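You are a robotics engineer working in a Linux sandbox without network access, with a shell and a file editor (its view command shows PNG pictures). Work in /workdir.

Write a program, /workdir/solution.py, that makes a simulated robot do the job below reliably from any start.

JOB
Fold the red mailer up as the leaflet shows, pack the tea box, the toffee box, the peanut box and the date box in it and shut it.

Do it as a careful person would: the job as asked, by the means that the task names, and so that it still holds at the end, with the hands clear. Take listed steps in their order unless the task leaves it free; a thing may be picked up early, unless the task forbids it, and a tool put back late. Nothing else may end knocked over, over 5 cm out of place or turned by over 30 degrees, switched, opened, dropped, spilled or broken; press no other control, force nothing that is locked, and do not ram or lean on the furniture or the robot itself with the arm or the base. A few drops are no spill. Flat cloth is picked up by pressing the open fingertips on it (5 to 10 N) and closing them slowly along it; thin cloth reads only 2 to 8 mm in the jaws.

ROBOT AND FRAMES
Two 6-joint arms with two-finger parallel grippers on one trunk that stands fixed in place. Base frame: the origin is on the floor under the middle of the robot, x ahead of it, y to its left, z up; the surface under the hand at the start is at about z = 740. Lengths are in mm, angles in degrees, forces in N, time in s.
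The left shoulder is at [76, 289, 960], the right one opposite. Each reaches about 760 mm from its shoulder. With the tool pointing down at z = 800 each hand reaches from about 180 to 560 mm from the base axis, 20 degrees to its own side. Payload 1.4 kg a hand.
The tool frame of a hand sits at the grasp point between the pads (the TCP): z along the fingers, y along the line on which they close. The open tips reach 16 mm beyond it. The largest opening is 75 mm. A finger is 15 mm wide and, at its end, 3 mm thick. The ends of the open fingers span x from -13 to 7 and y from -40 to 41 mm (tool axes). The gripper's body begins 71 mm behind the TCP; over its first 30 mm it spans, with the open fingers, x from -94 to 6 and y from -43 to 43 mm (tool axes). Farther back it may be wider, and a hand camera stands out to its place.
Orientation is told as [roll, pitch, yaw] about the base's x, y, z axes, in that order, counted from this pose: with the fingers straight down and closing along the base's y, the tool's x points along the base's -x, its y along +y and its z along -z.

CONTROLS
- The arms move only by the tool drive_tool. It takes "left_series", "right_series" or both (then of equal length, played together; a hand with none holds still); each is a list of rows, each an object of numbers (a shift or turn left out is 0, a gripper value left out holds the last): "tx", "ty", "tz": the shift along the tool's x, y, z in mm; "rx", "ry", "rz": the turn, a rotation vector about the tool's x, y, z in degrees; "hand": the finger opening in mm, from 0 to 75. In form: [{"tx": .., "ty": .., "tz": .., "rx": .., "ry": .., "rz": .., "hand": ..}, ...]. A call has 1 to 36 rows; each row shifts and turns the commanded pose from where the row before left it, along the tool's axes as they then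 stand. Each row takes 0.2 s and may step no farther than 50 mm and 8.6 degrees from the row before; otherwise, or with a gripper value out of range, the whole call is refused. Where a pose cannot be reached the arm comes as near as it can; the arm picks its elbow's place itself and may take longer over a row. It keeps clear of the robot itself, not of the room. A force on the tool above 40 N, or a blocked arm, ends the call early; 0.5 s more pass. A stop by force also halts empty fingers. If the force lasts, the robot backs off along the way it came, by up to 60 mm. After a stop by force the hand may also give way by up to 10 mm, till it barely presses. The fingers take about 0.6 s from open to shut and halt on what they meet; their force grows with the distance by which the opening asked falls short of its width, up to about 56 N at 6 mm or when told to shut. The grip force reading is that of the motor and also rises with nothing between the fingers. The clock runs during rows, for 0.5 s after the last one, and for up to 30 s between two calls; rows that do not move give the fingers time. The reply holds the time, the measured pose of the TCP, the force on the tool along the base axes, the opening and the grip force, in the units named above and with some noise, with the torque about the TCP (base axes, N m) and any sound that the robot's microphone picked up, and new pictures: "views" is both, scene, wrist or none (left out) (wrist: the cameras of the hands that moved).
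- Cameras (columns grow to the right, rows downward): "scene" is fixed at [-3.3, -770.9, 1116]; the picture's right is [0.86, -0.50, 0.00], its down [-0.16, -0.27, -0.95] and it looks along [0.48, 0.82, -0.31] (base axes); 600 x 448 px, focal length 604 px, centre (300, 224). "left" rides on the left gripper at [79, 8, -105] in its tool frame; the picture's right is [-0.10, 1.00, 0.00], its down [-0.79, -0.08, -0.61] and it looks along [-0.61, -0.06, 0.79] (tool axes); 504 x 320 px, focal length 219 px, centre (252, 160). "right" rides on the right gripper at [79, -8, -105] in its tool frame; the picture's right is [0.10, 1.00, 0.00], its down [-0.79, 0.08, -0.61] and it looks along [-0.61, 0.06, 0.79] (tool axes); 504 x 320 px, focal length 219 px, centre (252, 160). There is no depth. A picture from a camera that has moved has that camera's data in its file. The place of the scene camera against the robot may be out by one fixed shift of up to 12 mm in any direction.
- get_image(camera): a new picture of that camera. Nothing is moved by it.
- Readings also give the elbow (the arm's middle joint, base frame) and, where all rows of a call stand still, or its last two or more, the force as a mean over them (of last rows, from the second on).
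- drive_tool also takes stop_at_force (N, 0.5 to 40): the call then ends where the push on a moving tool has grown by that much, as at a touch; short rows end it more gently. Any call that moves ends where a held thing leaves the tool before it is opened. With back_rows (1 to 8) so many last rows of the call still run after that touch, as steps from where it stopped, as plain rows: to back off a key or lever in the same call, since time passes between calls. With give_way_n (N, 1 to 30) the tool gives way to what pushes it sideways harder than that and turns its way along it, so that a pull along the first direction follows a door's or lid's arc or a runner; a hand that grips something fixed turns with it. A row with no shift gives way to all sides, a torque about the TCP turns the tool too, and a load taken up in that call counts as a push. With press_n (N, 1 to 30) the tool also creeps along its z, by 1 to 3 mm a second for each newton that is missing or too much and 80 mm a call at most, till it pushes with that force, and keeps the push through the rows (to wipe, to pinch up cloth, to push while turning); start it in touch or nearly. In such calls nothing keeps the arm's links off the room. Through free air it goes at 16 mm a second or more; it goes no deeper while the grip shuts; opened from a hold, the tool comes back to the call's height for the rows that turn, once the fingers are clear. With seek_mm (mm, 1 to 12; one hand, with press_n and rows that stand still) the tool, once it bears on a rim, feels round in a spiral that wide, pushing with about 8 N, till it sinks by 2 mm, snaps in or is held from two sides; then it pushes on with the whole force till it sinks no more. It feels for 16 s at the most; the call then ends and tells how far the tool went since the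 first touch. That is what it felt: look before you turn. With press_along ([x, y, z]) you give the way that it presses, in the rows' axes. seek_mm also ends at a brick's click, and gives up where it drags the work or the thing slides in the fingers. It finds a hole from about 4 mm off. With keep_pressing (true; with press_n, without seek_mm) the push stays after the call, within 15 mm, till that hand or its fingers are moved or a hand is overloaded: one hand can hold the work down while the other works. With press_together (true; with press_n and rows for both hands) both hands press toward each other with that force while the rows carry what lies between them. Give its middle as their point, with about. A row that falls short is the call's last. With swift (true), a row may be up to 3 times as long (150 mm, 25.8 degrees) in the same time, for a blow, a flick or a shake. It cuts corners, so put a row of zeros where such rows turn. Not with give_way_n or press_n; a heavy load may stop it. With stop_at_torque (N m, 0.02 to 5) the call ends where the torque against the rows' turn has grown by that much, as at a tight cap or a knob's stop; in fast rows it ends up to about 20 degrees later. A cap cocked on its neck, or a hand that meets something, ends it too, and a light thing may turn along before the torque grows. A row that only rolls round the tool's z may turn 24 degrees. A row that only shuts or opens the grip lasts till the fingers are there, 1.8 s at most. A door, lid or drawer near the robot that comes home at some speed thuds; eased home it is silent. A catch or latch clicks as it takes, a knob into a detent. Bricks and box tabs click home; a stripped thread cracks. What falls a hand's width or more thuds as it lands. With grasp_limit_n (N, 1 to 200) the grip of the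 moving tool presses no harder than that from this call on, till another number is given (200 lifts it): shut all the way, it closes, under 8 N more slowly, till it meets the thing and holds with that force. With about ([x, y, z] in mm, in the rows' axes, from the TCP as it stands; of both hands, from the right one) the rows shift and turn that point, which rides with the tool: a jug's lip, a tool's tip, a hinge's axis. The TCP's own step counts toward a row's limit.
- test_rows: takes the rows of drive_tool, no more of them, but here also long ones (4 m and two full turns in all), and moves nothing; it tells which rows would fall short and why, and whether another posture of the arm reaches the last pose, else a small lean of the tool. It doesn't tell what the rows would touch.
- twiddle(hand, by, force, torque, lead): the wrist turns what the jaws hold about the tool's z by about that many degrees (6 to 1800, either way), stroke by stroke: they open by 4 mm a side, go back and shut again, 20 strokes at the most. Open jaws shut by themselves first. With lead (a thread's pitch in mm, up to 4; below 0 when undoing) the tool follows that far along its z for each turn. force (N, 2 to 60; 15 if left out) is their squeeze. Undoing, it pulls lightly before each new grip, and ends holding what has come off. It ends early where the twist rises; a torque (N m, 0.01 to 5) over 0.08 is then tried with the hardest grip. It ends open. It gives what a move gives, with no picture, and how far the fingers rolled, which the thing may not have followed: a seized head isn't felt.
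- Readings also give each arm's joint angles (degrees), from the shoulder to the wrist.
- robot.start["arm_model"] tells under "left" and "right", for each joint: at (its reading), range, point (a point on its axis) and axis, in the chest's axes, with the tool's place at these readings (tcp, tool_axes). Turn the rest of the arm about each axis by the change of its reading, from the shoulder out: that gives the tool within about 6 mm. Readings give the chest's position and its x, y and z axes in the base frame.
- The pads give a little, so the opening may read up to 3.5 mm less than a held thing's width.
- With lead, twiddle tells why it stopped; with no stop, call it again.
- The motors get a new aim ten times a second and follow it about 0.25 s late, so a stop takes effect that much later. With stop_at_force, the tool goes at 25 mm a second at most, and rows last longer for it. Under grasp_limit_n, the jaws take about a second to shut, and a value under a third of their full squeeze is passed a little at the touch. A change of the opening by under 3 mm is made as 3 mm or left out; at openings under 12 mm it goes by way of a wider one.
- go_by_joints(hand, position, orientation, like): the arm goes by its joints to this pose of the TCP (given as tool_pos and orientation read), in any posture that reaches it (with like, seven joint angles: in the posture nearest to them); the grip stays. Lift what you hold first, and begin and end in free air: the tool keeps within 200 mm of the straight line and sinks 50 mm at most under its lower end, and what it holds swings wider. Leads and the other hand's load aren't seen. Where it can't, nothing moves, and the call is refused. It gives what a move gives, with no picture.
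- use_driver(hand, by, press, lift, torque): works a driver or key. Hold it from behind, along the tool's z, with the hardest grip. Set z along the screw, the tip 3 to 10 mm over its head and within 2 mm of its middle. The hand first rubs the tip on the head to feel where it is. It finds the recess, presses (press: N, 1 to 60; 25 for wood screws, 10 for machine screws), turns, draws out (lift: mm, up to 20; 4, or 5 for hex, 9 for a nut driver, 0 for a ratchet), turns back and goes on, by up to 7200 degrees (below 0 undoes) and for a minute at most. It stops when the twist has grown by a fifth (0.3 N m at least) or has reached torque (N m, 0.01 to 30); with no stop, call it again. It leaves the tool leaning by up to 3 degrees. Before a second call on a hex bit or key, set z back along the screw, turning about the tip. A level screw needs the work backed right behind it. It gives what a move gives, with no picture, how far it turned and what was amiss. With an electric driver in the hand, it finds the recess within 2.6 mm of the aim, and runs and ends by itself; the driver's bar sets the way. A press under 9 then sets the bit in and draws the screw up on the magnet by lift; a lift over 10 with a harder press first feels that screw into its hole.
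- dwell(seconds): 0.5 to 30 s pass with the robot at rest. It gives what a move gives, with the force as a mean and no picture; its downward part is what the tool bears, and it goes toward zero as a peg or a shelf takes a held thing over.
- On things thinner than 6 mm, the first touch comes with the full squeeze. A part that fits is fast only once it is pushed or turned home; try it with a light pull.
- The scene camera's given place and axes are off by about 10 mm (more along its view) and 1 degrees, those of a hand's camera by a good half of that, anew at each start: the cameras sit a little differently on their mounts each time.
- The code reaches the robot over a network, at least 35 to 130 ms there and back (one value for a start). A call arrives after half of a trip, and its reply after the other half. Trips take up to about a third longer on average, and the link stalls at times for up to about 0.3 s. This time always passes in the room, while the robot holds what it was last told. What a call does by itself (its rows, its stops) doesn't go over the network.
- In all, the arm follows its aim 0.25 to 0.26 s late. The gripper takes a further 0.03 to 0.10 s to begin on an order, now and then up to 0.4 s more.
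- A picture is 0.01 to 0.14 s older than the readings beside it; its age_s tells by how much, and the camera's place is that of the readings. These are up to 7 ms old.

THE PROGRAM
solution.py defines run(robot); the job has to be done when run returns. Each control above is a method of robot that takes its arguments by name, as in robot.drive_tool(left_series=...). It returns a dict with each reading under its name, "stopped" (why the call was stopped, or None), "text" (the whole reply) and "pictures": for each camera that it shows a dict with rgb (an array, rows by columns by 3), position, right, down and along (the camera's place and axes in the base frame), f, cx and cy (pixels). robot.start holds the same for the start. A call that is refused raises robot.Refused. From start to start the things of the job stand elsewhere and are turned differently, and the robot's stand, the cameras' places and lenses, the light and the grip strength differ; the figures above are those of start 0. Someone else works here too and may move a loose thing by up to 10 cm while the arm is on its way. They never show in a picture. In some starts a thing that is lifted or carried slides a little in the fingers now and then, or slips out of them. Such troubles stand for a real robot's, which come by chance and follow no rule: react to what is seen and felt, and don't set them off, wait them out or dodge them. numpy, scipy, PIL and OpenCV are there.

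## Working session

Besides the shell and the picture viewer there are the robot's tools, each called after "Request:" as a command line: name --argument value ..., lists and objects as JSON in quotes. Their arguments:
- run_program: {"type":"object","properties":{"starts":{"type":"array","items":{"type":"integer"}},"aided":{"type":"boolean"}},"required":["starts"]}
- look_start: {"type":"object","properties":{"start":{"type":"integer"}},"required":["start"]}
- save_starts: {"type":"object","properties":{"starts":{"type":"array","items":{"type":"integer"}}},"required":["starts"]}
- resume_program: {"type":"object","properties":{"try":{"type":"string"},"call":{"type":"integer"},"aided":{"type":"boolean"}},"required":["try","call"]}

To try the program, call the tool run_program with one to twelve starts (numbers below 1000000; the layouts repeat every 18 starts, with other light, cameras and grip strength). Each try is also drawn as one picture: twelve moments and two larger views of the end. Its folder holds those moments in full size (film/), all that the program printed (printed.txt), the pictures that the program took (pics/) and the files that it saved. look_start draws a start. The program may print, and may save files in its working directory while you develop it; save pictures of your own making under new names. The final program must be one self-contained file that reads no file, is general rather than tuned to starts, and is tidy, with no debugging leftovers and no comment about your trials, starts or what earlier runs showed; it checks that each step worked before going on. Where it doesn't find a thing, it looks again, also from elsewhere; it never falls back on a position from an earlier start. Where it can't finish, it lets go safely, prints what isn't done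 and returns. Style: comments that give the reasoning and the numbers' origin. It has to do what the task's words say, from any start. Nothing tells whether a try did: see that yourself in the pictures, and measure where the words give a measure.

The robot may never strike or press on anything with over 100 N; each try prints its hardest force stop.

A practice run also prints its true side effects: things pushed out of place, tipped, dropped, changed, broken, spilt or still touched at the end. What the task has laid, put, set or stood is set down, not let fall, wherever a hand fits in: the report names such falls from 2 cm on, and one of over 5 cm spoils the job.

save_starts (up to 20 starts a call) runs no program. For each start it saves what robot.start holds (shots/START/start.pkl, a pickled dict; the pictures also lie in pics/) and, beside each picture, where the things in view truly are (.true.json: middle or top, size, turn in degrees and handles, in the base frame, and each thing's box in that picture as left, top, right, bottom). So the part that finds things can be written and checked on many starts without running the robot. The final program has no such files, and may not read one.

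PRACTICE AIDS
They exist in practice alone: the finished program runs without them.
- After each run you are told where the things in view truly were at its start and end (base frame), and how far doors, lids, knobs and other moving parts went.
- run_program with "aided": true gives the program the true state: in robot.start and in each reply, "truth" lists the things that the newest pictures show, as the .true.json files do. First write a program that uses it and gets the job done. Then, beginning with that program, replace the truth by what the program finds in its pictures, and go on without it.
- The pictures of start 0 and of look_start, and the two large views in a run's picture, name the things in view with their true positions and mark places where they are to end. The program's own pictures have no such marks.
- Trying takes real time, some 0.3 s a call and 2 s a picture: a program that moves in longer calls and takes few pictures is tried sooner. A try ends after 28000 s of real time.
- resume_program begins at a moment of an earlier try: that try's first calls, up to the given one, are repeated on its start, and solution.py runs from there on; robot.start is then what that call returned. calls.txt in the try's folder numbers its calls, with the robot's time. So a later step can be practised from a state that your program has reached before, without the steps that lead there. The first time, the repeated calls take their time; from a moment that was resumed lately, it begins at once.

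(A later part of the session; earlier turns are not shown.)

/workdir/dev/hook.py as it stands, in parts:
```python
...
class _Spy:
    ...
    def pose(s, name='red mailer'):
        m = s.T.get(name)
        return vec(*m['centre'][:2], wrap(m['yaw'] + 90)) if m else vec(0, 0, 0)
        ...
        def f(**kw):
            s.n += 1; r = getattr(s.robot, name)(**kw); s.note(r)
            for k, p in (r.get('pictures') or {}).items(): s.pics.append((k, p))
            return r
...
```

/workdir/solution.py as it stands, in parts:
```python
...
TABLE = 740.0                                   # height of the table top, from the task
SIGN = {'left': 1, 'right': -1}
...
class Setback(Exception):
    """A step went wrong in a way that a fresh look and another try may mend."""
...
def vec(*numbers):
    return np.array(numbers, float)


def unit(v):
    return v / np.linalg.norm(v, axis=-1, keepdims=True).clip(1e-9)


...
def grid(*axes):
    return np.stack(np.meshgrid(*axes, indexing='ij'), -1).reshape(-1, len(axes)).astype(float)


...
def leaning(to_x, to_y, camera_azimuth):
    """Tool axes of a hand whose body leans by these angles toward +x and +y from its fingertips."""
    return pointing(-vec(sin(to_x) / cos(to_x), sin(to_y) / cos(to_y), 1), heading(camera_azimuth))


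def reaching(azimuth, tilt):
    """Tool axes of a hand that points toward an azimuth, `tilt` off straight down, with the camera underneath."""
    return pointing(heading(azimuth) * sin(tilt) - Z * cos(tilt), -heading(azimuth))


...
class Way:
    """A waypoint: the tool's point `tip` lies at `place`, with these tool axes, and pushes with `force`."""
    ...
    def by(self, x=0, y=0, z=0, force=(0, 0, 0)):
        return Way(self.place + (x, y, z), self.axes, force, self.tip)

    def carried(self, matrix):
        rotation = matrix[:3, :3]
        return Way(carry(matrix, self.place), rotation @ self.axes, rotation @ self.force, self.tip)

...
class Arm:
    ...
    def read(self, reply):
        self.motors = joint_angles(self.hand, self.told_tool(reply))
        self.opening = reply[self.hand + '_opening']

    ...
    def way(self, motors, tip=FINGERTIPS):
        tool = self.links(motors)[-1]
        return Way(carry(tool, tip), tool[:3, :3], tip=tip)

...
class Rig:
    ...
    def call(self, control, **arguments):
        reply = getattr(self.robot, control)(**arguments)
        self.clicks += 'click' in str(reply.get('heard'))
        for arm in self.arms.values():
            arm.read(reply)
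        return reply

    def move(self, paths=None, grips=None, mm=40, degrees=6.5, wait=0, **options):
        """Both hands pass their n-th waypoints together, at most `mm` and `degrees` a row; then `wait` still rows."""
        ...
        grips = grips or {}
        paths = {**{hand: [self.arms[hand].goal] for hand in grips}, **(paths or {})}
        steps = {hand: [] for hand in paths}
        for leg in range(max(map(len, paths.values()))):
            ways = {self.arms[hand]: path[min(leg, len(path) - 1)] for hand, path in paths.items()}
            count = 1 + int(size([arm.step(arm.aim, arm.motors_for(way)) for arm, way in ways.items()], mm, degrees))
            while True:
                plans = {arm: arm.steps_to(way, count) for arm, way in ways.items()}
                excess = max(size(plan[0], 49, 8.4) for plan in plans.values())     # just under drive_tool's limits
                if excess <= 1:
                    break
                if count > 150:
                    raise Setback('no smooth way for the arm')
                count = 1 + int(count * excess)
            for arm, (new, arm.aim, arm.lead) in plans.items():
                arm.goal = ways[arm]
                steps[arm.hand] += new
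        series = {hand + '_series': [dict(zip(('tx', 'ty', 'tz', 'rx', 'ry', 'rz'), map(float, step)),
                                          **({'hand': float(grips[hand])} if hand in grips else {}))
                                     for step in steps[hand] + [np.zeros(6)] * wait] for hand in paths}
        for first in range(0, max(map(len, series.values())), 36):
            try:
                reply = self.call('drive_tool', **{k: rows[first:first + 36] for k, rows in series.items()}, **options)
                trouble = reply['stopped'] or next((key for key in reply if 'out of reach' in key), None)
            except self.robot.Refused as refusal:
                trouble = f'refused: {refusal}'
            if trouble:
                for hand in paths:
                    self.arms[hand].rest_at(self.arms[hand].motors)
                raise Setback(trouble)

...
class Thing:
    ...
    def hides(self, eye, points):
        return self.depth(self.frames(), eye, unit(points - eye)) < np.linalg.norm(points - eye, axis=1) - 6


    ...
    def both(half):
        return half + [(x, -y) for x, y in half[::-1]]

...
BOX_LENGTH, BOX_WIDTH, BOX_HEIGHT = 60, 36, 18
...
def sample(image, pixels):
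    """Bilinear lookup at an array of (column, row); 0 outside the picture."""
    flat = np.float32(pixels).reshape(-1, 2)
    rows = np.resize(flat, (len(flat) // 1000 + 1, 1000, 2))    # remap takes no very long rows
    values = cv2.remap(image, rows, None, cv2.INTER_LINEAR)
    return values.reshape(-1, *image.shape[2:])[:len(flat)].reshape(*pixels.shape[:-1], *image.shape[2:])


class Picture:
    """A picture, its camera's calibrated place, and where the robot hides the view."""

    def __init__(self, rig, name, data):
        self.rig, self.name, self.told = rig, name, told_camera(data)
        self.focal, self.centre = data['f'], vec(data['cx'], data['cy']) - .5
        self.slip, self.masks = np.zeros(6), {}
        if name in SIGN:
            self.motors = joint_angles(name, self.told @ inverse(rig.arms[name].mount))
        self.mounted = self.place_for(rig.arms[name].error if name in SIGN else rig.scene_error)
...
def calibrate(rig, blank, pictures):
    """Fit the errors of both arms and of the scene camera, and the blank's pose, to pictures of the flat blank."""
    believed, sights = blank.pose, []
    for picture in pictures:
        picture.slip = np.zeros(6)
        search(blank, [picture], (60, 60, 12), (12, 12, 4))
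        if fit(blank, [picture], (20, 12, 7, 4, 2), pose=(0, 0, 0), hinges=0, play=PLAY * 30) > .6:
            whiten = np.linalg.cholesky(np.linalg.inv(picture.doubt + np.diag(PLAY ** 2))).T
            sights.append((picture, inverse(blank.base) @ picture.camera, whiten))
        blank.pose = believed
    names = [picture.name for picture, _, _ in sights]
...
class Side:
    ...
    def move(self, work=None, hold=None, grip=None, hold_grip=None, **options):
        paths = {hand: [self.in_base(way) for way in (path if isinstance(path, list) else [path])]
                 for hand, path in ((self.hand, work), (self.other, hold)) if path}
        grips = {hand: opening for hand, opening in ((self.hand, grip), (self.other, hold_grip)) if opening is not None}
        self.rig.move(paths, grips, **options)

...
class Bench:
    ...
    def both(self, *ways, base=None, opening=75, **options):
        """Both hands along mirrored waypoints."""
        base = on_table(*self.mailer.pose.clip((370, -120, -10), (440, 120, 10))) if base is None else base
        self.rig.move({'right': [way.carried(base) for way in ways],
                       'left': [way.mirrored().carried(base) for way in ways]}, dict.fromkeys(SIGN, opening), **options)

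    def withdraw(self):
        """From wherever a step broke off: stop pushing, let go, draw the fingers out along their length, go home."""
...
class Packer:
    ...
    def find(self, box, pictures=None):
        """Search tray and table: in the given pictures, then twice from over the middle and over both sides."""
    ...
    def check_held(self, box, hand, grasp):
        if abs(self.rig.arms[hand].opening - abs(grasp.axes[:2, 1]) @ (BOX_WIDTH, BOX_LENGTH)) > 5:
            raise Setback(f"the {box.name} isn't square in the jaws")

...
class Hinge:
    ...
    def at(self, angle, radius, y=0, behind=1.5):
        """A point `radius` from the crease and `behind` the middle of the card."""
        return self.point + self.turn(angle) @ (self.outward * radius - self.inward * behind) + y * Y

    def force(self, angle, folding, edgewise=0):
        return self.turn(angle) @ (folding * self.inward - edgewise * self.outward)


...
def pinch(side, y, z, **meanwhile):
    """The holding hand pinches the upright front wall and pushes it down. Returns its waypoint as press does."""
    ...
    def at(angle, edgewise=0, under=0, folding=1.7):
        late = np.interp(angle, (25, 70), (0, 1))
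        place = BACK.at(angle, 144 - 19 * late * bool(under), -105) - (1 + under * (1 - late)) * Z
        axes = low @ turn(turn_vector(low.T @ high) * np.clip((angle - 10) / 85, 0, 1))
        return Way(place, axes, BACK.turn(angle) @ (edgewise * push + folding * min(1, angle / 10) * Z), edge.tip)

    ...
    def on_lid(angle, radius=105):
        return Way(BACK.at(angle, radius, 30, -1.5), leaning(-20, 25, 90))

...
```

```bash
cd /workdir && ./ed <<'E'
@@ 5
found = share > .3
==>
found = share > .25
@@ 1
from functools import lru_cache
==>
from contextlib import suppress
from functools import lru_cache
@@ 1
        reply = getattr(self.robot, control)(**arguments)
==>
        try:
            reply = getattr(self.robot, control)(**arguments)
        except self.robot.Refused as refusal:
            return {'stopped': f'refused: {refusal}'}
@@ 1
            try:
                reply = self.call('drive_tool', **{k: rows
...
            if trouble:
==>
            reply = self.call('drive_tool', **{k: rows[first:first + 36] for k, rows in series.items()}, **options)
            trouble = reply['stopped'] or next((key for key in reply if 'out of reach' in key), None)
            if trouble:
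@@ 5
        self.table_middle = self.mailer.pose[1]
==>
        self.table_middle, self.carrier = self.mailer.pose[1], None
@@ 5
        self.check_held(box, hand, grasp)
        self.rig.move({hand: [way.by(z=30 + over_walls)]}, mm=15)
==>
        self.check_held(box, hand, grasp)
        self.carrier = arm
        self.rig.move({hand: [way.by(z=30 + over_walls)]}, mm=15)
@@ 5
        self.rig.move({hand: [way.by(z=-1.5)]}, mm=8)
...
    def set_aside(self, box):
==>
        self.rig.move({hand: [way.by(z=-1.5)]}, mm=8)
        self.carrier = None
        self.rig.move(grips={hand: min(self.rig.arms[hand].opening + 6, 75)}, wait=2)
        self.rig.move({hand: [way.by(z=10), way.by(z=20), way.by(z=up)]}, mm=25)

    def lower_load(self):
        """After a setback, lower a box that is still between the jaws till something bears it."""
        arm, self.carrier = self.carrier, None
        if arm:
            with suppress(Setback):                             # the touch ends the move
                self.rig.move(grips={arm.hand: 0}, wait=6)
                if arm.opening > BOX_HEIGHT / 2:
                    self.rig.move({arm.hand: [arm.goal.by(z=TABLE + 6 - arm.goal.place[2])]}, mm=8, stop_at_force=12)

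    def set_aside(self, box):
@@ 5
        place, held = min(free,
==>
        if not free:
            raise Setback(f'there is no room for the {box.name} in the mailer')
        place, held = min(free,
@@ 7
            self.bench.withdraw()
            self.packer.find(box)
==>
            self.packer.lower_load()
            self.bench.withdraw()
            self.packer.find(box)
@@ 7
        except (GiveUp, Setback) as reason:
==>
        except (GiveUp, Setback, ValueError) as reason:         # the last: a fit or a plan without a solution
            with suppress(Setback):
                job.bench.withdraw()
@@ 4
            self.support = fit(mailer, pictures, (6, 3, 2), hinges=free)   # those three hardly show in the outline
            if self.support > .55:
==>
            if fit(mailer, pictures, (6, 3, 2), hinges=free) > .55:     # a true fit has 0.7 of the outline or more
@@ 4
            free = [3 * (name.split()[-1] not in ('ridge', 'inner', 'ear') or name in self.unsure) for name in angles]
==>
            free = [3 * (name in self.unsure or not name.endswith(HARDLY_SEEN)) for name in angles]
@@ 4
BLANK_MIDDLE = vec(36, 0, 3) 
==>
HARDLY_SEEN = ('ridge', 'inner', 'ear')         # folded, these plates make little of the outline
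BLANK_MIDDLE = vec(36, 0, 3) 
@@ 4
        self.bare = bare / in_view
        self.doubted
==>
        self.doubted
@@ 4
        self.misfit = calibrate(self.rig, self.mailer, pictures)
        if self.misfit > 2.5:                                   # about 1 if nothing has moved meanwhile
==>
        if calibrate(self.rig, self.mailer, pictures) > 2.5:    # 1 or less if nothing has moved meanwhile
@@ 3
    """Fit the errors of both arms and of the scene camera, and the blank's pose, to pictures of the flat blank."""
==>
    """Fit the errors of both arms and of the scene camera, and the blank's pose, to pictures of the flat blank.
    Returns the remaining misfit, in units of what play and grain should leave."""
@@ dev/hook.py
s{self.support:.2f}
==>
s{_C["fit"]:.2f}
@@ dev/hook.py
{getattr(self, "misfit", 0):.2f}
==>
{_C.get("calibrate", 0):.2f}
@@ dev/hook.py
_C = {}
==>
_C = {}
def _noted(f):
    def g(*a, **k): _C[f.__name__] = f(*a, **k); return _C[f.__name__]
    return g
fit, calibrate = _noted(fit), _noted(calibrate)
E
./mk final; awk 'length>120{print FILENAME":"FNR": "$0}' src/*.py | sed 's/src\///;s/_[a-z]*.py//' | wc -l;  awk '{if(length>m)m=length}END{print m}' solution.py; python3 -m pyflakes solution.py 2>&1 | head; ./dry -q 6 8 2>&1 | grep -v "pick \|put:\|drag \|tuck:" | tail
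```

```text
23
127
python3.13: No module named pyflakes
LAYOUT 6
The mailer is folded, packed and shut.
time 660 calls 314
LAYOUT 8
The mailer is folded, packed and shut.
time 707 calls 335
```

```bash
cd /workdir && awk 'length>120{print FILENAME":"FNR":"$0}' src/*.py | sed 's/src\///;s/_[a-z]*.py//'; sed -n 1,54p src/2_shapes.py | grep -n '"""\|#' | cut -c1-140
```

```text
1:148:# tilt of the shoulder, shift of the hand, turn and shift of the camera, and the sag of joints 2 to 5 in degrees per N m.
1:152:MOST_FOR_SHIFT = 8.6                            # and fades near full stretch, where a joint would be off by more than this
2:87:        'front': ('floor', (-51.5, 0), (0, 1), both([(-101.8, 1), (-104.6, 7), (-111.8, 10), (-111.8, 90), (-51.5, 90)])),
3:85:            if colour in BOX_COLOURS.values():                                              # whole, whatever their print
3:121:            scores = sum(sample(image, picture.project(points)).mean(1).clip(0) for picture, image in zip(pictures, maps))
3:147:    border = (inside[:, :-12] + inside[:, 3:-9] > .7) & (inside[:, 12:] < .5) & (sample(picture.clear, lines[:, 12:]) > .5)
3:220:            weights = ~thing.hides(eye, points) * sample(picture.clear, pixels) * np.linalg.norm(along, axis=1).clip(0, 1.2)
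4:148:        paths, push = {}, np.interp(abs(yaw), (10, 30), (6, 12))    # a turn needs a firm hold; a light one is more exact
4:162:        self.rig.move({hand: [path[0].by(z=-2), path[0].by(force=-push * Z), *path] for hand, path in paths.items()}, mm=10)
5:66:        """Whether the box lies in the tray, clear of the lid's wings and tuck and of the other row (or past mending)."""
5:100:        parts = np.vstack([body, balls + 30 * X])               # the leaflet's board stands behind the work, leaning back
5:225:                    gain = min(gap, 70) + 20 * way_out[:2] @ unit(vec(440, 350 * SIGN[hand]) - box.pose[:2]) - behind / 10
5:262:        self.rig.move({hand: [way.carried(self.mailer.base) for way in (over, Way((-40, place[1], 100), reaching(0, 22)))]},
6:77:    inward, push = heading(160.4), heading(155)                 # square to that edge; a little toward the holding finger
6:89:    for edgewise in (5, 6, 4.3):                                # at 3.5 N the edge slides off, at 7 N the pad climbs over it
6:130:    side.move(hold=[on_lid(angle, 105 + angle / 4) for angle in np.linspace(back, 0, 5)] + [on_lid(0).by(force=-4 * Z)], mm=12)
6:134:    side.bench.moved_to(WORK_POSE)                              # at first nearer, so that the lid rises clear of the leaflet
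6:208:        return Way(hinge.at(angle, 36, behind=behind), leaning(*(np.interp(angle, (0, 70, 150), lean) for lean in leans)),
6:266:            side.move(at(90, ridge, inner, radius, opening, folding, lean, pull=pull), grip=opening, mm=6, grasp_limit_n=20)
6:286:        ways = [at(angle, 70, 40, 30, 40, 2, max(angle - 103, -50)) for angle in np.linspace(side.angle('outer') - 4, 90, 4)]
6:293:    roll((100, 47, 26, 40, 3, 0, 3), (97, 60, 36, 34, 2, 3, 3), (96, 65, 46, 32, 1.8, 5, 3), (96, 65, 42, 32, 1.8, 5, -1))
6:317:    holding = pinch(side, 36, 36, work=[start.by(-20, -140, 30), start.by(0, -90, 30), start.by(0, -45, 25), start], grip=40)
7:70:            """A tab clicks home, and without it the wall mostly falls back; one that stands after three goes is fast."""
1:# ---------------------------------------------------------------------------------------------------------- things
4:    """Flat plates of one colour, joined by hinges, that rest on the table.
8:    """
12:        self.pose = np.zeros(3)                                 # x, y, yaw
13:        self.screen = None                                      # another thing that may hide this one
14:        self.lift = 0                                           # height of what it rests on, over the table
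16:        self.moves = np.eye(len(plates), dtype=bool)            # [i, j]: plate j goes along when plate i is turned
17:        self.chart = np.full((1200, 1200), -1, np.int16)        # the plate at each half millimetre
48:        """For each plate, the motion from its unfolded place to where it is now."""
```

```bash
cd /workdir && ./ed <<'E'
@@ 1
and the sag of joints 2 to 5 in degrees per N m.
==>
and the sag of joints 2 to 5 per N m.
@@ 1
# and fades near full stretch, where a joint would be off by more than this
==>
# and fades near full stretch, where it would take more degrees
@@ 2
        'front': ('floor', (-51.5, 0), (0, 1), both([(-101.8
==>
        'front': ('floor', (-51.5, 0), (0, 1),
                  both([(-101.8
@@ 3
# whole, whatever their print
==>
# whole, print and all
@@ 3
.mean(1).clip(0) for picture, image in zip(pictures, maps))
==>
.mean(1).clip(0)
                         for picture, image in zip(pictures, maps))
@@ 3
    border = (inside[:, :-12] + inside[:, 3:-9] > .7) & (inside[:, 12:] < .5) & (sample(picture.clear, lines[:, 12:]) > .5)
==>
    border = ((inside[:, :-12] + inside[:, 3:-9] > .7) & (inside[:, 12:] < .5)
              & (sample(picture.clear, lines[:, 12:]) > .5))
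@@ 3
            weights = ~thing.hides(eye, points) * sample(picture.clear, pixels) * np.linalg.norm(along, axis=1).clip(0, 1.2)
==>
            in_view = ~thing.hides(eye, points) * sample(picture.clear, pixels)
            weights = in_view * np.linalg.norm(along, axis=1).clip(0, 1.2)
@@ 4
# a turn needs a firm hold; a light one is more exact
==>
# firm for a turn; a light hold is more exact
@@ 4
*path] for hand, path in paths.items()}, mm=10)
==>
*path]
                       for hand, path in paths.items()}, mm=10)
@@ 5
lies in the tray, clear of the lid's wings and tuck and of the other row (or past mending).
==>
lies in the tray, clear of the wings, the tuck and the other row (or past mending).
@@ 5
# the leaflet's board stands behind the work, leaning back
==>
# the leaflet stands behind the work, leaning back
@@ 5
                    gain = min(gap, 70) + 20 * way_out[:2] @ unit(vec(440, 350 * SIGN[hand]) - box.pose[:2]) - behind / 10
==>
                    gain = min(gap, 70) + 20 * way_out[:2] @ handy - behind / 10
@@ 5
        for direction, tilt in grid(
==>
        handy = unit(vec(440, 350 * SIGN[hand]) - box.pose[:2])
        for direction, tilt in grid(
@@ 5
        self.rig.move({hand: [way.carried(self.mailer.base) for way in (over, Way((-40, place[1], 100), reaching(0, 22)))]},
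                      {hand: 75})
==>
        out = Way((-40, 0, 100), reaching(0, 22))
        self.rig.move({hand: [way.carried(self.mailer.base) for way in (over, out.by(y=place[1]))]}, {hand: 75})
@@ 5
[Way((-40, 200 * SIGN[hand], 110), reaching(0, 22)).carried
==>
[out.by(0, 200 * SIGN[hand], 10).carried
@@ 6
# square to that edge; a little toward the holding finger
==>
# square to that edge; toward the holding finger
@@ 6
# at 3.5 N the edge slides off, at 7 N the pad climbs over it
==>
# less lets the edge slide off, more rides over it
@@ 6
    side.move(hold=[on_lid(angle, 105 + angle / 4) for angle in np.linspace(back, 0, 5)] + [on_lid(0).by(force=-4 * Z)], mm=12)
==>
    down = [on_lid(angle, 105 + angle / 4) for angle in np.linspace(back, 0, 5)]
    side.move(hold=down + [on_lid(0).by(force=-4 * Z)], mm=12)
@@ 6
# at first nearer, so that the lid rises clear of the leaflet
==>
# at first nearer, to keep the lid off the leaflet
@@ 6
        return Way(hinge.at(angle, 36, behind=behind), leaning(*(np.interp(angle, (0, 70, 150), lean) for lean in leans)),
                   hinge.force(angle, folding))
==>
        axes = leaning(*(np.interp(angle, (0, 70, 150), lean) for lean in leans))
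        return Way(hinge.at(angle, 36, behind=behind), axes, hinge.force(angle, folding))
@@ 6
            side.move(at(90, ridge, inner, radius, opening, folding, lean, pull=pull), grip=opening, mm=6, grasp_limit_n=20)
==>
            way = at(90, ridge, inner, radius, opening, folding, lean, pull=pull)
            side.move(way, grip=opening, mm=6, grasp_limit_n=20)
@@ 6
        ways = [at(angle, 70, 40, 30, 40, 2, max(angle - 103, -50)) for angle in np.linspace(side.angle('outer') - 4, 90, 4)]
==>
        ways = [at(angle, 70, 40, 30, 40, 2, max(angle - 103, -50))
                for angle in np.linspace(side.angle('outer') - 4, 90, 4)]
@@ 6
(96, 65, 46, 32, 1.8, 5, 3), (96, 65, 42, 32, 1.8, 5, -1))
==>
(96, 65, 46, 32, 1.8, 5, 3),
         (96, 65, 42, 32, 1.8, 5, -1))
@@ 6
    holding = pinch(side, 36, 36, work=[start.by(-20, -140, 30), start.by(0, -90, 30), start.by(0, -45, 25), start], grip=40)
==>
    approach = [start.by(-20, -140, 30), start.by(0, -90, 30), start.by(0, -45, 25), start]
    holding = pinch(side, 36, 36, work=approach, grip=40)
@@ 7
"""A tab clicks home, and without it the wall mostly falls back; one that stands after three goes is fast."""
==>
"""The tab clicks home. Unlocked, a wall mostly falls back, so one that stands after three goes is fast."""
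@@ 6
# leans are those that keep gripper, camera and wrist clear of the card, of the table and of each other.
==>
# leans are those that keep gripper, camera and wrist clear of the card, of the table and of each other. A folding
# force is the crease's moment over the finger's distance from it; steps of a few mm a row keep the lagging arm on
# the arc.
E
./mk final; awk 'length>120' solution.py | wc -l; wc -l solution.py; ./dry 17 2>&1 | tail -3; ./dry -q 6 | tail -2; python3 - <<'E'
import ast,re
s=open('/workdir/solution.py').read(); t=ast.parse(s)
names=[n.name for n in ast.walk(t) if isinstance(n,(ast.FunctionDef,ast.ClassDef))]+[x.id for n in t.body if isinstance(n,ast.Assign) for tt in n.targets for x in ast.walk(tt) if isinstance(x,ast.Name)]
print('unused:',[n for n in set(names) if len(re.findall(r'\b'+n+r'\b',s))<2])
E
grep -n -i "trial\|earlier run\|start [0-9]\|debug\|open(" solution.py; cp -r src tmp/src_065; cp solution.py tmp/final_065.py
```

```text
0
1779 solution.py
   leave_lid:1634 11 l1-tuck:-2@0 l0-tuck:-3@1
The mailer is folded, packed and shut.
time 639 calls 300
The mailer is folded, packed and shut.
time 660 calls 314
unused: ['run']
```

Request:
run_program --starts '[1009,1010,1011,1013,1014,1015,1016,1018,1020,1022,1023,1024]'

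```text
start 1009: the program ran to its end; ended at 854 s after 501 calls; force stops 0; side effects: none; picture: runs/065_start1009/film.png
truly, at the start (base frame, mm): red mailer middle [469.0, 4.0, 741.0], turned 43.0 degrees; tea box middle [638.0, 319.0, 749.0], turned -48.0 degrees; red mailer inside top [466.0, 7.0, 743.0], turned 43.0 degrees; toffee box middle [456.0, 323.0, 749.0], turned 57.0 degrees; peanut box middle [606.0, -313.0, 749.0], turned 139.0 degrees; date box middle [466.0, -256.0, 749.0], turned -109.0 degrees; red mailer lid middle [359.0, 123.0, 741.0], turned to -0.0 degrees (shut 90.0, open 0.0); red mailer tuck flap middle [307.0, 180.0, 741.0], turned to -0.0 degrees (shut 90.0, open 0.0); red mailer left lid wing middle [282.0, 53.0, 741.0], turned to 0.0 degrees (shut 90.0, open 0.0); red mailer back wall middle [413.0, 64.0, 741.0], turned to -0.0 degrees (shut 90.0, open 0.0); red mailer left back ear middle [332.0, -13.0, 741.0], turned to 0.0 degrees (shut 90.0, open 0.0); red mailer right lid wing middle [436.0, 194.0, 741.0], turned to 0.0 degrees (shut 90.0, open 0.0); red mailer right back ear middle [497.0, 139.0, 741.0], turned to 0.0 degrees (shut 90.0, open 0.0); red mailer left outer wall middle [378.0, -80.0, 741.0], turned to -0.0 degrees (shut 90.0, open 0.0); red mailer left wall top middle [353.0, -103.0, 741.0], turned to -0.0 degrees (shut 90.0, open 0.0); red mailer left inner wall middle [329.0, -125.0, 741.0], turned to -0.0 degrees (shut 90.0, open 0.0)
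truly, at the end (base frame, mm): red mailer left wall top middle [406.0, 99.0, 803.0], turned to 85.9 degrees (shut 90.0, open 0.0); red mailer right wall top middle [417.0, -81.0, 803.0], turned to 87.1 degrees (shut 90.0, open 0.0); red mailer left outer wall middle [406.0, 102.0, 772.0], turned to 89.6 degrees (shut 90.0, open 0.0); red mailer left lid wing middle [408.0, 90.0, 778.0], turned to 92.2 degrees (shut 90.0, open 0.0); red mailer right outer wall middle [417.0, -84.0, 772.0], turned to 89.5 degrees (shut 90.0, open 0.0); red mailer right lid wing middle [417.0, -72.0, 778.0], turned to 92.2 degrees (shut 90.0, open 0.0); red mailer left inner wall middle [406.0, 95.0, 773.0], turned to 93.4 degrees (shut 90.0, open 0.0); red mailer right inner wall middle [416.0, -77.0, 773.0], turned to 92.2 degrees (shut 90.0, open 0.0); red mailer lid middle [412.0, 9.0, 800.0], turned to 91.5 degrees (shut 90.0, open 0.0); red mailer back wall middle [462.0, 12.0, 772.0], turned to 91.2 degrees (shut 90.0, open 0.0); red mailer front wall middle [360.0, 6.0, 772.0], turned to 89.3 degrees (shut 90.0, open 0.0)
truly, parts that move: red mailer lid turns from 90 (shut) to 0 (open) degrees: -0 at the start, -22.3 to 91.5 on the way, 91.5 at the end; red mailer tuck flap turns from 90 (shut) to 0 (open) degrees: -0 at the start, -0.2 to 130 on the way, 88.1 at the end; red mailer left lid wing turns from 90 (shut) to 0 (open) degrees: 0 at the start, 0 to 172 on the way, 92.2 at the end; red mailer back wall turns from 90 (shut) to 0 (open) degrees: -0 at the start, -0 to 147.8 on the way, 91.2 at the end; red mailer left back ear turns from 90 (shut) to 0 (open) degrees: 0 at the start, -27.3 to 159.2 on the way, 89.4 at the end; red mailer right lid wing turns from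 90 (shut) to 0 (open) degrees: 0 at the start, 0 to 172 on the way, 92.2 at the end; red mailer right back ear turns from 90 (shut) to 0 (open) degrees: 0 at the start, -27.3 to 161.8 on the way, 89.4 at the end; red mailer left outer wall turns from 90 (shut) to 0 (open) degrees: -0 at the start, -0.1 to 90.5 on the way, 89.6 at the end
The mailer is folded, packed and shut.

start 1010: the program ran to its end; ended at 748 s after 447 calls; force stops 0; side effects: none; picture: runs/065_start1010/film.png
truly, at the start (base frame, mm): red mailer middle [455.0, -42.0, 741.0], turned -85.0 degrees; tea box middle [665.0, 293.0, 749.0], turned 81.0 degrees; red mailer inside top [459.0, -42.0, 743.0], turned -85.0 degrees; toffee box middle [482.0, 299.0, 749.0], turned -99.0 degrees; peanut box middle [557.0, -346.0, 749.0], turned -158.0 degrees; date box middle [489.0, -442.0, 749.0], turned -46.0 degrees; red mailer left front ear middle [365.0, 63.0, 741.0], turned to -0.0 degrees (shut 90.0, open 0.0); red mailer left wall top middle [442.0, 115.0, 741.0], turned to -0.0 degrees (shut 90.0, open 0.0); red mailer left outer wall middle [445.0, 81.0, 741.0], turned to -0.0 degrees (shut 90.0, open 0.0); red mailer left inner wall middle [439.0, 148.0, 741.0], turned to -0.0 degrees (shut 90.0, open 0.0); red mailer front wall middle [373.0, -49.0, 741.0], turned to 0.0 degrees (shut 90.0, open 0.0); red mailer right front ear middle [384.0, -161.0, 741.0], turned to -0.0 degrees (shut 90.0, open 0.0); red mailer left back ear middle [526.0, 76.0, 741.0], turned to 0.0 degrees (shut 90.0, open 0.0); red mailer right outer wall middle [465.0, -166.0, 741.0], turned to -0.0 degrees (shut 90.0, open 0.0); red mailer right wall top middle [468.0, -200.0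, 741.0], turned to -0.0 degrees (shut 90.0, open 0.0); red mailer right inner wall middle [470.0, -233.0, 741.0], turned to -0.0 degrees (shut 90.0, open 0.0)
truly, at the end (base frame, mm): red mailer right wall top middle [421.0, -91.0, 803.0], turned to 83.5 degrees (shut 90.0, open 0.0); red mailer left wall top middle [401.0, 89.0, 803.0], turned to 83.5 degrees (shut 90.0, open 0.0); red mailer right lid wing middle [421.0, -82.0, 778.0], turned to 90.2 degrees (shut 90.0, open 0.0); red mailer right outer wall middle [421.0, -94.0, 772.0], turned to 89.6 degrees (shut 90.0, open 0.0); red mailer left outer wall middle [401.0, 92.0, 772.0], turned to 89.6 degrees (shut 90.0, open 0.0); red mailer left lid wing middle [404.0, 80.0, 778.0], turned to 92.1 degrees (shut 90.0, open 0.0); red mailer right inner wall middle [420.0, -87.0, 774.0], turned to 95.8 degrees (shut 90.0, open 0.0); red mailer left inner wall middle [402.0, 85.0, 774.0], turned to 95.8 degrees (shut 90.0, open 0.0); red mailer lid middle [411.0, -1.0, 800.0], turned to 91.4 degrees (shut 90.0, open 0.0); red mailer back wall middle [462.0, 5.0, 772.0], turned to 91.2 degrees (shut 90.0, open 0.0); red mailer front wall middle [359.0, -6.0, 772.0], turned to 89.3 degrees (shut 90.0, open 0.0)
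truly, parts that move: red mailer left front ear turns from 90 (shut) to 0 (open) degrees: -0 at the start, -14.6 to 149.4 on the way, 89.4 at the end; red mailer left wall top turns from 90 (shut) to 0 (open) degrees: -0 at the start, -0.2 to 91 on the way, 83.5 at the end; red mailer left outer wall turns from 90 (shut) to 0 (open) degrees: -0 at the start, -0.2 to 90.5 on the way, 89.6 at the end; red mailer left inner wall turns from 90 (shut) to 0 (open) degrees: -0 at the start, -0 to 106.9 on the way, 95.8 at the end; red mailer front wall turns from 90 (shut) to 0 (open) degrees: 0 at the start, 0 to 143.4 on the way, 89.3 at the end; red mailer right front ear turns from 90 (shut) to 0 (open) degrees: -0 at the start, -14.6 to 154 on the way, 89.5 at the end; red mailer left back ear turns from 90 (shut) to 0 (open) degrees: 0 at the start, -24.9 to 159.3 on the way, 89.4 at the end; red mailer right outer wall turns from 90 (shut) to 0 (open) degrees: -0 at the start, -0 to 90.4 on the way, 89.6 at the end
The mailer is folded, packed and shut.

start 1011: the program ran to its end; ended at 874 s after 499 calls; force stops 0; side effects: none; picture: runs/065_start1011/film.png
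truly, at the start (base frame, mm): red mailer middle [415.0, 23.0, 741.0], turned -171.0 degrees; tea box middle [432.0, 280.0, 749.0], turned 134.0 degrees; red mailer inside top [416.0, 19.0, 743.0], turned -171.0 degrees; toffee box middle [346.0, 187.0, 749.0], turned -117.0 degrees; peanut box middle [323.0, -317.0, 749.0], turned 170.0 degrees; date box middle [468.0, -444.0, 749.0], turned -39.0 degrees; red mailer right lid wing middle [337.0, -154.0, 741.0], turned to 0.0 degrees (shut 90.0, open 0.0); red mailer right back ear middle [316.0, -74.0, 741.0], turned to 0.0 degrees (shut 90.0, open 0.0); red mailer right front ear middle [291.0, 85.0, 741.0], turned to -0.0 degrees (shut 90.0, open 0.0); red mailer right outer wall middle [292.0, 3.0, 741.0], turned to -0.0 degrees (shut 90.0, open 0.0); red mailer right wall top middle [259.0, -2.0, 741.0], turned to -0.0 degrees (shut 90.0, open 0.0); red mailer lid middle [440.0, -138.0, 741.0], turned to -0.0 degrees (shut 90.0, open 0.0); red mailer right inner wall middle [226.0, -7.0, 741.0], turned to -0.0 degrees (shut 90.0, open 0.0); red mailer back wall middle [428.0, -59.0, 741.0], turned to -0.0 degrees (shut 90.0, open 0.0); red mailer front wall middle [402.0, 103.0, 741.0], turned to 0.0 degrees (shut 90.0, open 0.0); red mailer tuck flap middle [452.0, -214.0, 741.0], turned to -0.0 degrees (shut 90.0, open 0.0)
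truly, at the end (base frame, mm): red mailer right wall top middle [436.0, -81.0, 803.0], turned to 84.6 degrees (shut 90.0, open 0.0); red mailer left wall top middle [418.0, 98.0, 803.0], turned to 82.4 degrees (shut 90.0, open 0.0); red mailer right lid wing middle [437.0, -73.0, 778.0], turned to 90.8 degrees (shut 90.0, open 0.0); red mailer right outer wall middle [437.0, -85.0, 772.0], turned to 89.6 degrees (shut 90.0, open 0.0); red mailer right inner wall middle [436.0, -77.0, 773.0], turned to 94.7 degrees (shut 90.0, open 0.0); red mailer left outer wall middle [418.0, 102.0, 772.0], turned to 89.6 degrees (shut 90.0, open 0.0); red mailer left lid wing middle [420.0, 89.0, 778.0], turned to 92.1 degrees (shut 90.0, open 0.0); red mailer left inner wall middle [419.0, 94.0, 774.0], turned to 96.8 degrees (shut 90.0, open 0.0); red mailer lid middle [428.0, 9.0, 800.0], turned to 91.4 degrees (shut 90.0, open 0.0); red mailer back wall middle [478.0, 14.0, 772.0], turned to 91.2 degrees (shut 90.0, open 0.0); red mailer front wall middle [376.0, 3.0, 772.0], turned to 89.3 degrees (shut 90.0, open 0.0); leaflet middle [780.0, -94.0, 873.0], turned -91.0 degrees
truly, parts that move: red mailer right lid wing turns from 90 (shut) to 0 (open) degrees: 0 at the start, 0 to 172 on the way, 90.8 at the end; red mailer right back ear turns from 90 (shut) to 0 (open) degrees: 0 at the start, -25.9 to 155.2 on the way, 89.4 at the end; red mailer right front ear turns from 90 (shut) to 0 (open) degrees: -0 at the start, -17.2 to 156.5 on the way, 89.5 at the end; red mailer right outer wall turns from 90 (shut) to 0 (open) degrees: -0 at the start, -0 to 90.4 on the way, 89.6 at the end; red mailer right wall top turns from 90 (shut) to 0 (open) degrees: -0 at the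 start, -0.1 to 98.1 on the way, 84.6 at the end; red mailer lid turns from 90 (shut) to 0 (open) degrees: -0 at the start, -22.9 to 91.4 on the way, 91.4 at the end; red mailer right inner wall turns from 90 (shut) to 0 (open) degrees: -0 at the start, -0 to 110.6 on the way, 94.7 at the end; red mailer back wall turns from 90 (shut) to 0 (open) degrees: -0 at the start, -0 to 147.3 on the way, 91.2 at the end
Trying to shut the lid: stopped in row 3 (left hand): the held thing left the tool; the commanded pose is now the measured one
The mailer is folded, packed and shut.

start 1013: the program ran to its end; ended at 804 s after 476 calls; force stops 0; side effects: none; picture: runs/065_start1013/film.png
truly, at the start (base frame, mm): red mailer middle [433.0, -165.0, 741.0], turned -78.0 degrees; tea box middle [563.0, 102.0, 749.0], turned -119.0 degrees; red mailer inside top [437.0, -164.0, 743.0], turned -78.0 degrees; toffee box middle [370.0, 157.0, 749.0], turned 107.0 degrees; peanut box middle [282.0, -338.0, 749.0], turned 83.0 degrees; date box middle [369.0, -411.0, 749.0], turned -102.0 degrees; red mailer right front ear middle [379.0, -292.0, 741.0], turned to -0.0 degrees (shut 90.0, open 0.0); red mailer front wall middle [353.0, -183.0, 741.0], turned to 0.0 degrees (shut 90.0, open 0.0); red mailer left inner wall middle [392.0, 21.0, 741.0], turned to -0.0 degrees (shut 90.0, open 0.0); red mailer left front ear middle [330.0, -73.0, 741.0], turned to -0.0 degrees (shut 90.0, open 0.0); red mailer left wall top middle [399.0, -11.0, 741.0], turned to -0.0 degrees (shut 90.0, open 0.0); red mailer left outer wall middle [406.0, -44.0, 741.0], turned to -0.0 degrees (shut 90.0, open 0.0); red mailer right outer wall middle [460.0, -286.0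, 741.0], turned to -0.0 degrees (shut 90.0, open 0.0); red mailer right wall top middle [467.0, -319.0, 741.0], turned to -0.0 degrees (shut 90.0, open 0.0); red mailer right inner wall middle [474.0, -351.0, 741.0], turned to -0.0 degrees (shut 90.0, open 0.0); red mailer left back ear middle [488.0, -38.0, 741.0], turned to 0.0 degrees (shut 90.0, open 0.0)
truly, at the end (base frame, mm): red mailer right wall top middle [405.0, -84.0, 803.0], turned to 84.4 degrees (shut 90.0, open 0.0); red mailer left wall top middle [383.0, 95.0, 803.0], turned to 83.3 degrees (shut 90.0, open 0.0); red mailer right outer wall middle [406.0, -88.0, 772.0], turned to 89.6 degrees (shut 90.0, open 0.0); red mailer left lid wing middle [386.0, 86.0, 778.0], turned to 91.7 degrees (shut 90.0, open 0.0); red mailer right lid wing middle [405.0, -75.0, 778.0], turned to 91.1 degrees (shut 90.0, open 0.0); red mailer left outer wall middle [383.0, 98.0, 772.0], turned to 89.6 degrees (shut 90.0, open 0.0); red mailer right inner wall middle [405.0, -80.0, 774.0], turned to 94.9 degrees (shut 90.0, open 0.0); red mailer left inner wall middle [384.0, 91.0, 774.0], turned to 96.0 degrees (shut 90.0, open 0.0); red mailer lid middle [395.0, 5.0, 800.0], turned to 91.5 degrees (shut 90.0, open 0.0); red mailer back wall middle [445.0, 11.0, 772.0], turned to 91.2 degrees (shut 90.0, open 0.0); red mailer front wall middle [343.0, -1.0, 772.0], turned to 89.3 degrees (shut 90.0, open 0.0); red mailer tuck flap middle [346.0, -1.0, 771.0], turned to 88.1 degrees (shut 90.0, open 0.0); leaflet middle [819.0, -126.0, 873.0], turned -98.0 degrees
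truly, parts that move: red mailer right front ear turns from 90 (shut) to 0 (open) degrees: -0 at the start, -16.6 to 154.4 on the way, 89.5 at the end; red mailer front wall turns from 90 (shut) to 0 (open) degrees: 0 at the start, 0 to 144.1 on the way, 89.3 at the end; red mailer left inner wall turns from 90 (shut) to 0 (open) degrees: -0 at the start, -0 to 110.3 on the way, 96 at the end; red mailer left front ear turns from 90 (shut) to 0 (open) degrees: -0 at the start, -16.6 to 151.1 on the way, 89.5 at the end; red mailer left wall top turns from 90 (shut) to 0 (open) degrees: -0 at the start, -0.1 to 94.8 on the way, 83.3 at the end; red mailer left outer wall turns from 90 (shut) to 0 (open) degrees: -0 at the start, -0.1 to 90.4 on the way, 89.6 at the end; red mailer right outer wall turns from 90 (shut) to 0 (open) degrees: -0 at the start, -0 to 90.4 on the way, 89.6 at the end; red mailer right wall top turns from 90 (shut) to 0 (open) degrees: -0 at the start, -0.1 to 98.2 on the way, 84.4 at the end
The mailer is folded, packed and shut.

start 1014: the program ran to its end; ended at 783 s after 455 calls; force stops 0; side effects: none; picture: runs/065_start1014/film.png
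truly, at the start (base frame, mm): red mailer middle [336.0, -204.0, 741.0], turned -129.0 degrees; tea box middle [510.0, 166.0, 749.0], turned 113.0 degrees; red mailer inside top [339.0, -206.0, 743.0], turned -129.0 degrees; toffee box middle [394.0, 161.0, 749.0], turned 120.0 degrees; peanut box middle [534.0, -520.0, 749.0], turned 38.0 degrees; date box middle [404.0, -528.0, 749.0], turned -93.0 degrees; red mailer left front ear middle [345.0, -66.0, 741.0], turned to -0.0 degrees (shut 90.0, open 0.0); red mailer front wall middle [273.0, -152.0, 741.0], turned to 0.0 degrees (shut 90.0, open 0.0); red mailer left outer wall middle [415.0, -108.0, 741.0], turned to -0.0 degrees (shut 90.0, open 0.0); red mailer left wall top middle [436.0, -82.0, 741.0], turned to -0.0 degrees (shut 90.0, open 0.0); red mailer left inner wall middle [457.0, -56.0, 741.0], turned to -0.0 degrees (shut 90.0, open 0.0); red mailer right inner wall middle [215.0, -352.0, 741.0], turned to -0.0 degrees (shut 90.0, open 0.0); red mailer left back ear middle [470.0, -168.0, 741.0], turned to 0.0 degrees (shut 90.0, open 0.0); red mailer right front ear middle [203.0, -240.0, 741.0], turned to -0.0 degrees (shut 90.0, open 0.0); red mailer right wall top middle [236.0, -326.0, 741.0], turned to -0.0 degrees (shut 90.0, open 0.0); red mailer back wall middle [400.0, -256.0, 741.0], turned to -0.0 degrees (shut 90.0, open 0.0)
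truly, at the end (base frame, mm): red mailer right wall top middle [412.0, -99.0, 803.0], turned to 84.3 degrees (shut 90.0, open 0.0); red mailer left wall top middle [406.0, 81.0, 803.0], turned to 82.6 degrees (shut 90.0, open 0.0); red mailer right outer wall middle [412.0, -102.0, 772.0], turned to 89.6 degrees (shut 90.0, open 0.0); red mailer right lid wing middle [413.0, -90.0, 778.0], turned to 91.4 degrees (shut 90.0, open 0.0); red mailer right inner wall middle [412.0, -95.0, 774.0], turned to 95.0 degrees (shut 90.0, open 0.0); red mailer left outer wall middle [406.0, 85.0, 772.0], turned to 89.6 degrees (shut 90.0, open 0.0); red mailer left lid wing middle [407.0, 72.0, 778.0], turned to 92.8 degrees (shut 90.0, open 0.0); red mailer left inner wall middle [406.0, 78.0, 774.0], turned to 96.7 degrees (shut 90.0, open 0.0); red mailer lid middle [409.0, -9.0, 800.0], turned to 91.5 degrees (shut 90.0, open 0.0); red mailer back wall middle [460.0, -7.0, 772.0], turned to 91.2 degrees (shut 90.0, open 0.0); red mailer front wall middle [357.0, -10.0, 772.0], turned to 89.3 degrees (shut 90.0, open 0.0); leaflet middle [787.0, -288.0, 873.0], turned -86.0 degrees
truly, parts that move: red mailer left front ear turns from 90 (shut) to 0 (open) degrees: -0 at the start, -10.6 to 155.3 on the way, 89.5 at the end; red mailer front wall turns from 90 (shut) to 0 (open) degrees: 0 at the start, 0 to 141.6 on the way, 89.3 at the end; red mailer left outer wall turns from 90 (shut) to 0 (open) degrees: -0 at the start, -0 to 90.5 on the way, 89.6 at the end; red mailer left wall top turns from 90 (shut) to 0 (open) degrees: -0 at the start, -0.1 to 96.9 on the way, 82.6 at the end; red mailer left inner wall turns from 90 (shut) to 0 (open) degrees: -0 at the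 start, -0.1 to 105.9 on the way, 96.7 at the end; red mailer right inner wall turns from 90 (shut) to 0 (open) degrees: -0 at the start, -0 to 109.7 on the way, 95 at the end; red mailer left back ear turns from 90 (shut) to 0 (open) degrees: 0 at the start, -30.7 to 161.7 on the way, 89.4 at the end; red mailer right front ear turns from 90 (shut) to 0 (open) degrees: -0 at the start, -10.6 to 158.8 on the way, 89.5 at the end
The mailer is folded, packed and shut.

start 1015: the program ran to its end; ended at 815 s after 469 calls; force stops 0; side effects: none; picture: runs/065_start1015/film.png
truly, at the start (base frame, mm): red mailer middle [462.0, -31.0, 741.0], turned -94.0 degrees; tea box middle [621.0, 284.0, 749.0], turned 153.0 degrees; red mailer inside top [466.0, -31.0, 743.0], turned -94.0 degrees; toffee box middle [595.0, 155.0, 749.0], turned -123.0 degrees; peanut box middle [649.0, -296.0, 749.0], turned -156.0 degrees; date box middle [470.0, -393.0, 749.0], turned 5.0 degrees; red mailer right front ear middle [373.0, -137.0, 741.0], turned to -0.0 degrees (shut 90.0, open 0.0); red mailer right wall top middle [449.0, -188.0, 741.0], turned to -0.0 degrees (shut 90.0, open 0.0); red mailer right outer wall middle [452.0, -154.0, 741.0], turned to -0.0 degrees (shut 90.0, open 0.0); red mailer front wall middle [380.0, -24.0, 741.0], turned to 0.0 degrees (shut 90.0, open 0.0); red mailer right inner wall middle [447.0, -221.0, 741.0], turned to -0.0 degrees (shut 90.0, open 0.0); red mailer right back ear middle [533.0, -149.0, 741.0], turned to 0.0 degrees (shut 90.0, open 0.0); red mailer left front ear middle [390.0, 88.0, 741.0], turned to -0.0 degrees (shut 90.0, open 0.0); red mailer back wall middle [544.0, -37.0, 741.0],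 turned to -0.0 degrees (shut 90.0, open 0.0); red mailer left outer wall middle [471.0, 93.0, 741.0], turned to -0.0 degrees (shut 90.0, open 0.0); red mailer right lid wing middle [616.0, -148.0, 741.0], turned to 0.0 degrees (shut 90.0, open 0.0)
truly, at the end (base frame, mm): red mailer right wall top middle [402.0, -99.0, 803.0], turned to 84.5 degrees (shut 90.0, open 0.0); red mailer left wall top middle [381.0, 80.0, 803.0], turned to 81.0 degrees (shut 90.0, open 0.0); red mailer right outer wall middle [403.0, -102.0, 772.0], turned to 89.6 degrees (shut 90.0, open 0.0); red mailer right lid wing middle [403.0, -91.0, 778.0], turned to 90.4 degrees (shut 90.0, open 0.0); red mailer left outer wall middle [381.0, 83.0, 772.0], turned to 89.6 degrees (shut 90.0, open 0.0); red mailer left lid wing middle [384.0, 71.0, 778.0], turned to 92.5 degrees (shut 90.0, open 0.0); red mailer right inner wall middle [402.0, -95.0, 773.0], turned to 94.8 degrees (shut 90.0, open 0.0); red mailer left inner wall middle [382.0, 76.0, 774.0], turned to 98.3 degrees (shut 90.0, open 0.0); red mailer lid middle [392.0, -9.0, 800.0], turned to 91.5 degrees (shut 90.0, open 0.0); red mailer back wall middle [443.0, -4.0, 772.0], turned to 91.2 degrees (shut 90.0, open 0.0); red mailer front wall middle [340.0, -16.0, 772.0], turned to 89.3 degrees (shut 90.0, open 0.0); leaflet middle [840.0, -160.0, 873.0], turned -95.0 degrees
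truly, parts that move: red mailer right front ear turns from 90 (shut) to 0 (open) degrees: -0 at the start, -12.7 to 157.1 on the way, 89.4 at the end; red mailer right wall top turns from 90 (shut) to 0 (open) degrees: -0 at the start, -0 to 98.8 on the way, 84.5 at the end; red mailer right outer wall turns from 90 (shut) to 0 (open) degrees: -0 at the start, -0 to 90.4 on the way, 89.6 at the end; red mailer front wall turns from 90 (shut) to 0 (open) degrees: 0 at the start, 0 to 142.5 on the way, 89.3 at the end; red mailer right inner wall turns from 90 (shut) to 0 (open) degrees: -0 at the start, -0.1 to 108.7 on the way, 94.8 at the end; red mailer right back ear turns from 90 (shut) to 0 (open) degrees: 0 at the start, -27.8 to 158.1 on the way, 89.4 at the end; red mailer left front ear turns from 90 (shut) to 0 (open) degrees: -0 at the start, -12.7 to 155.2 on the way, 89.5 at the end; red mailer back wall turns from 90 (shut) to 0 (open) degrees: -0 at the start, -0 to 148.3 on the way, 91.2 at the end
The mailer is folded, packed and shut.

start 1016: the program ran to its end; ended at 876 s after 483 calls; force stops 0; side effects: none; picture: runs/065_start1016/film.png
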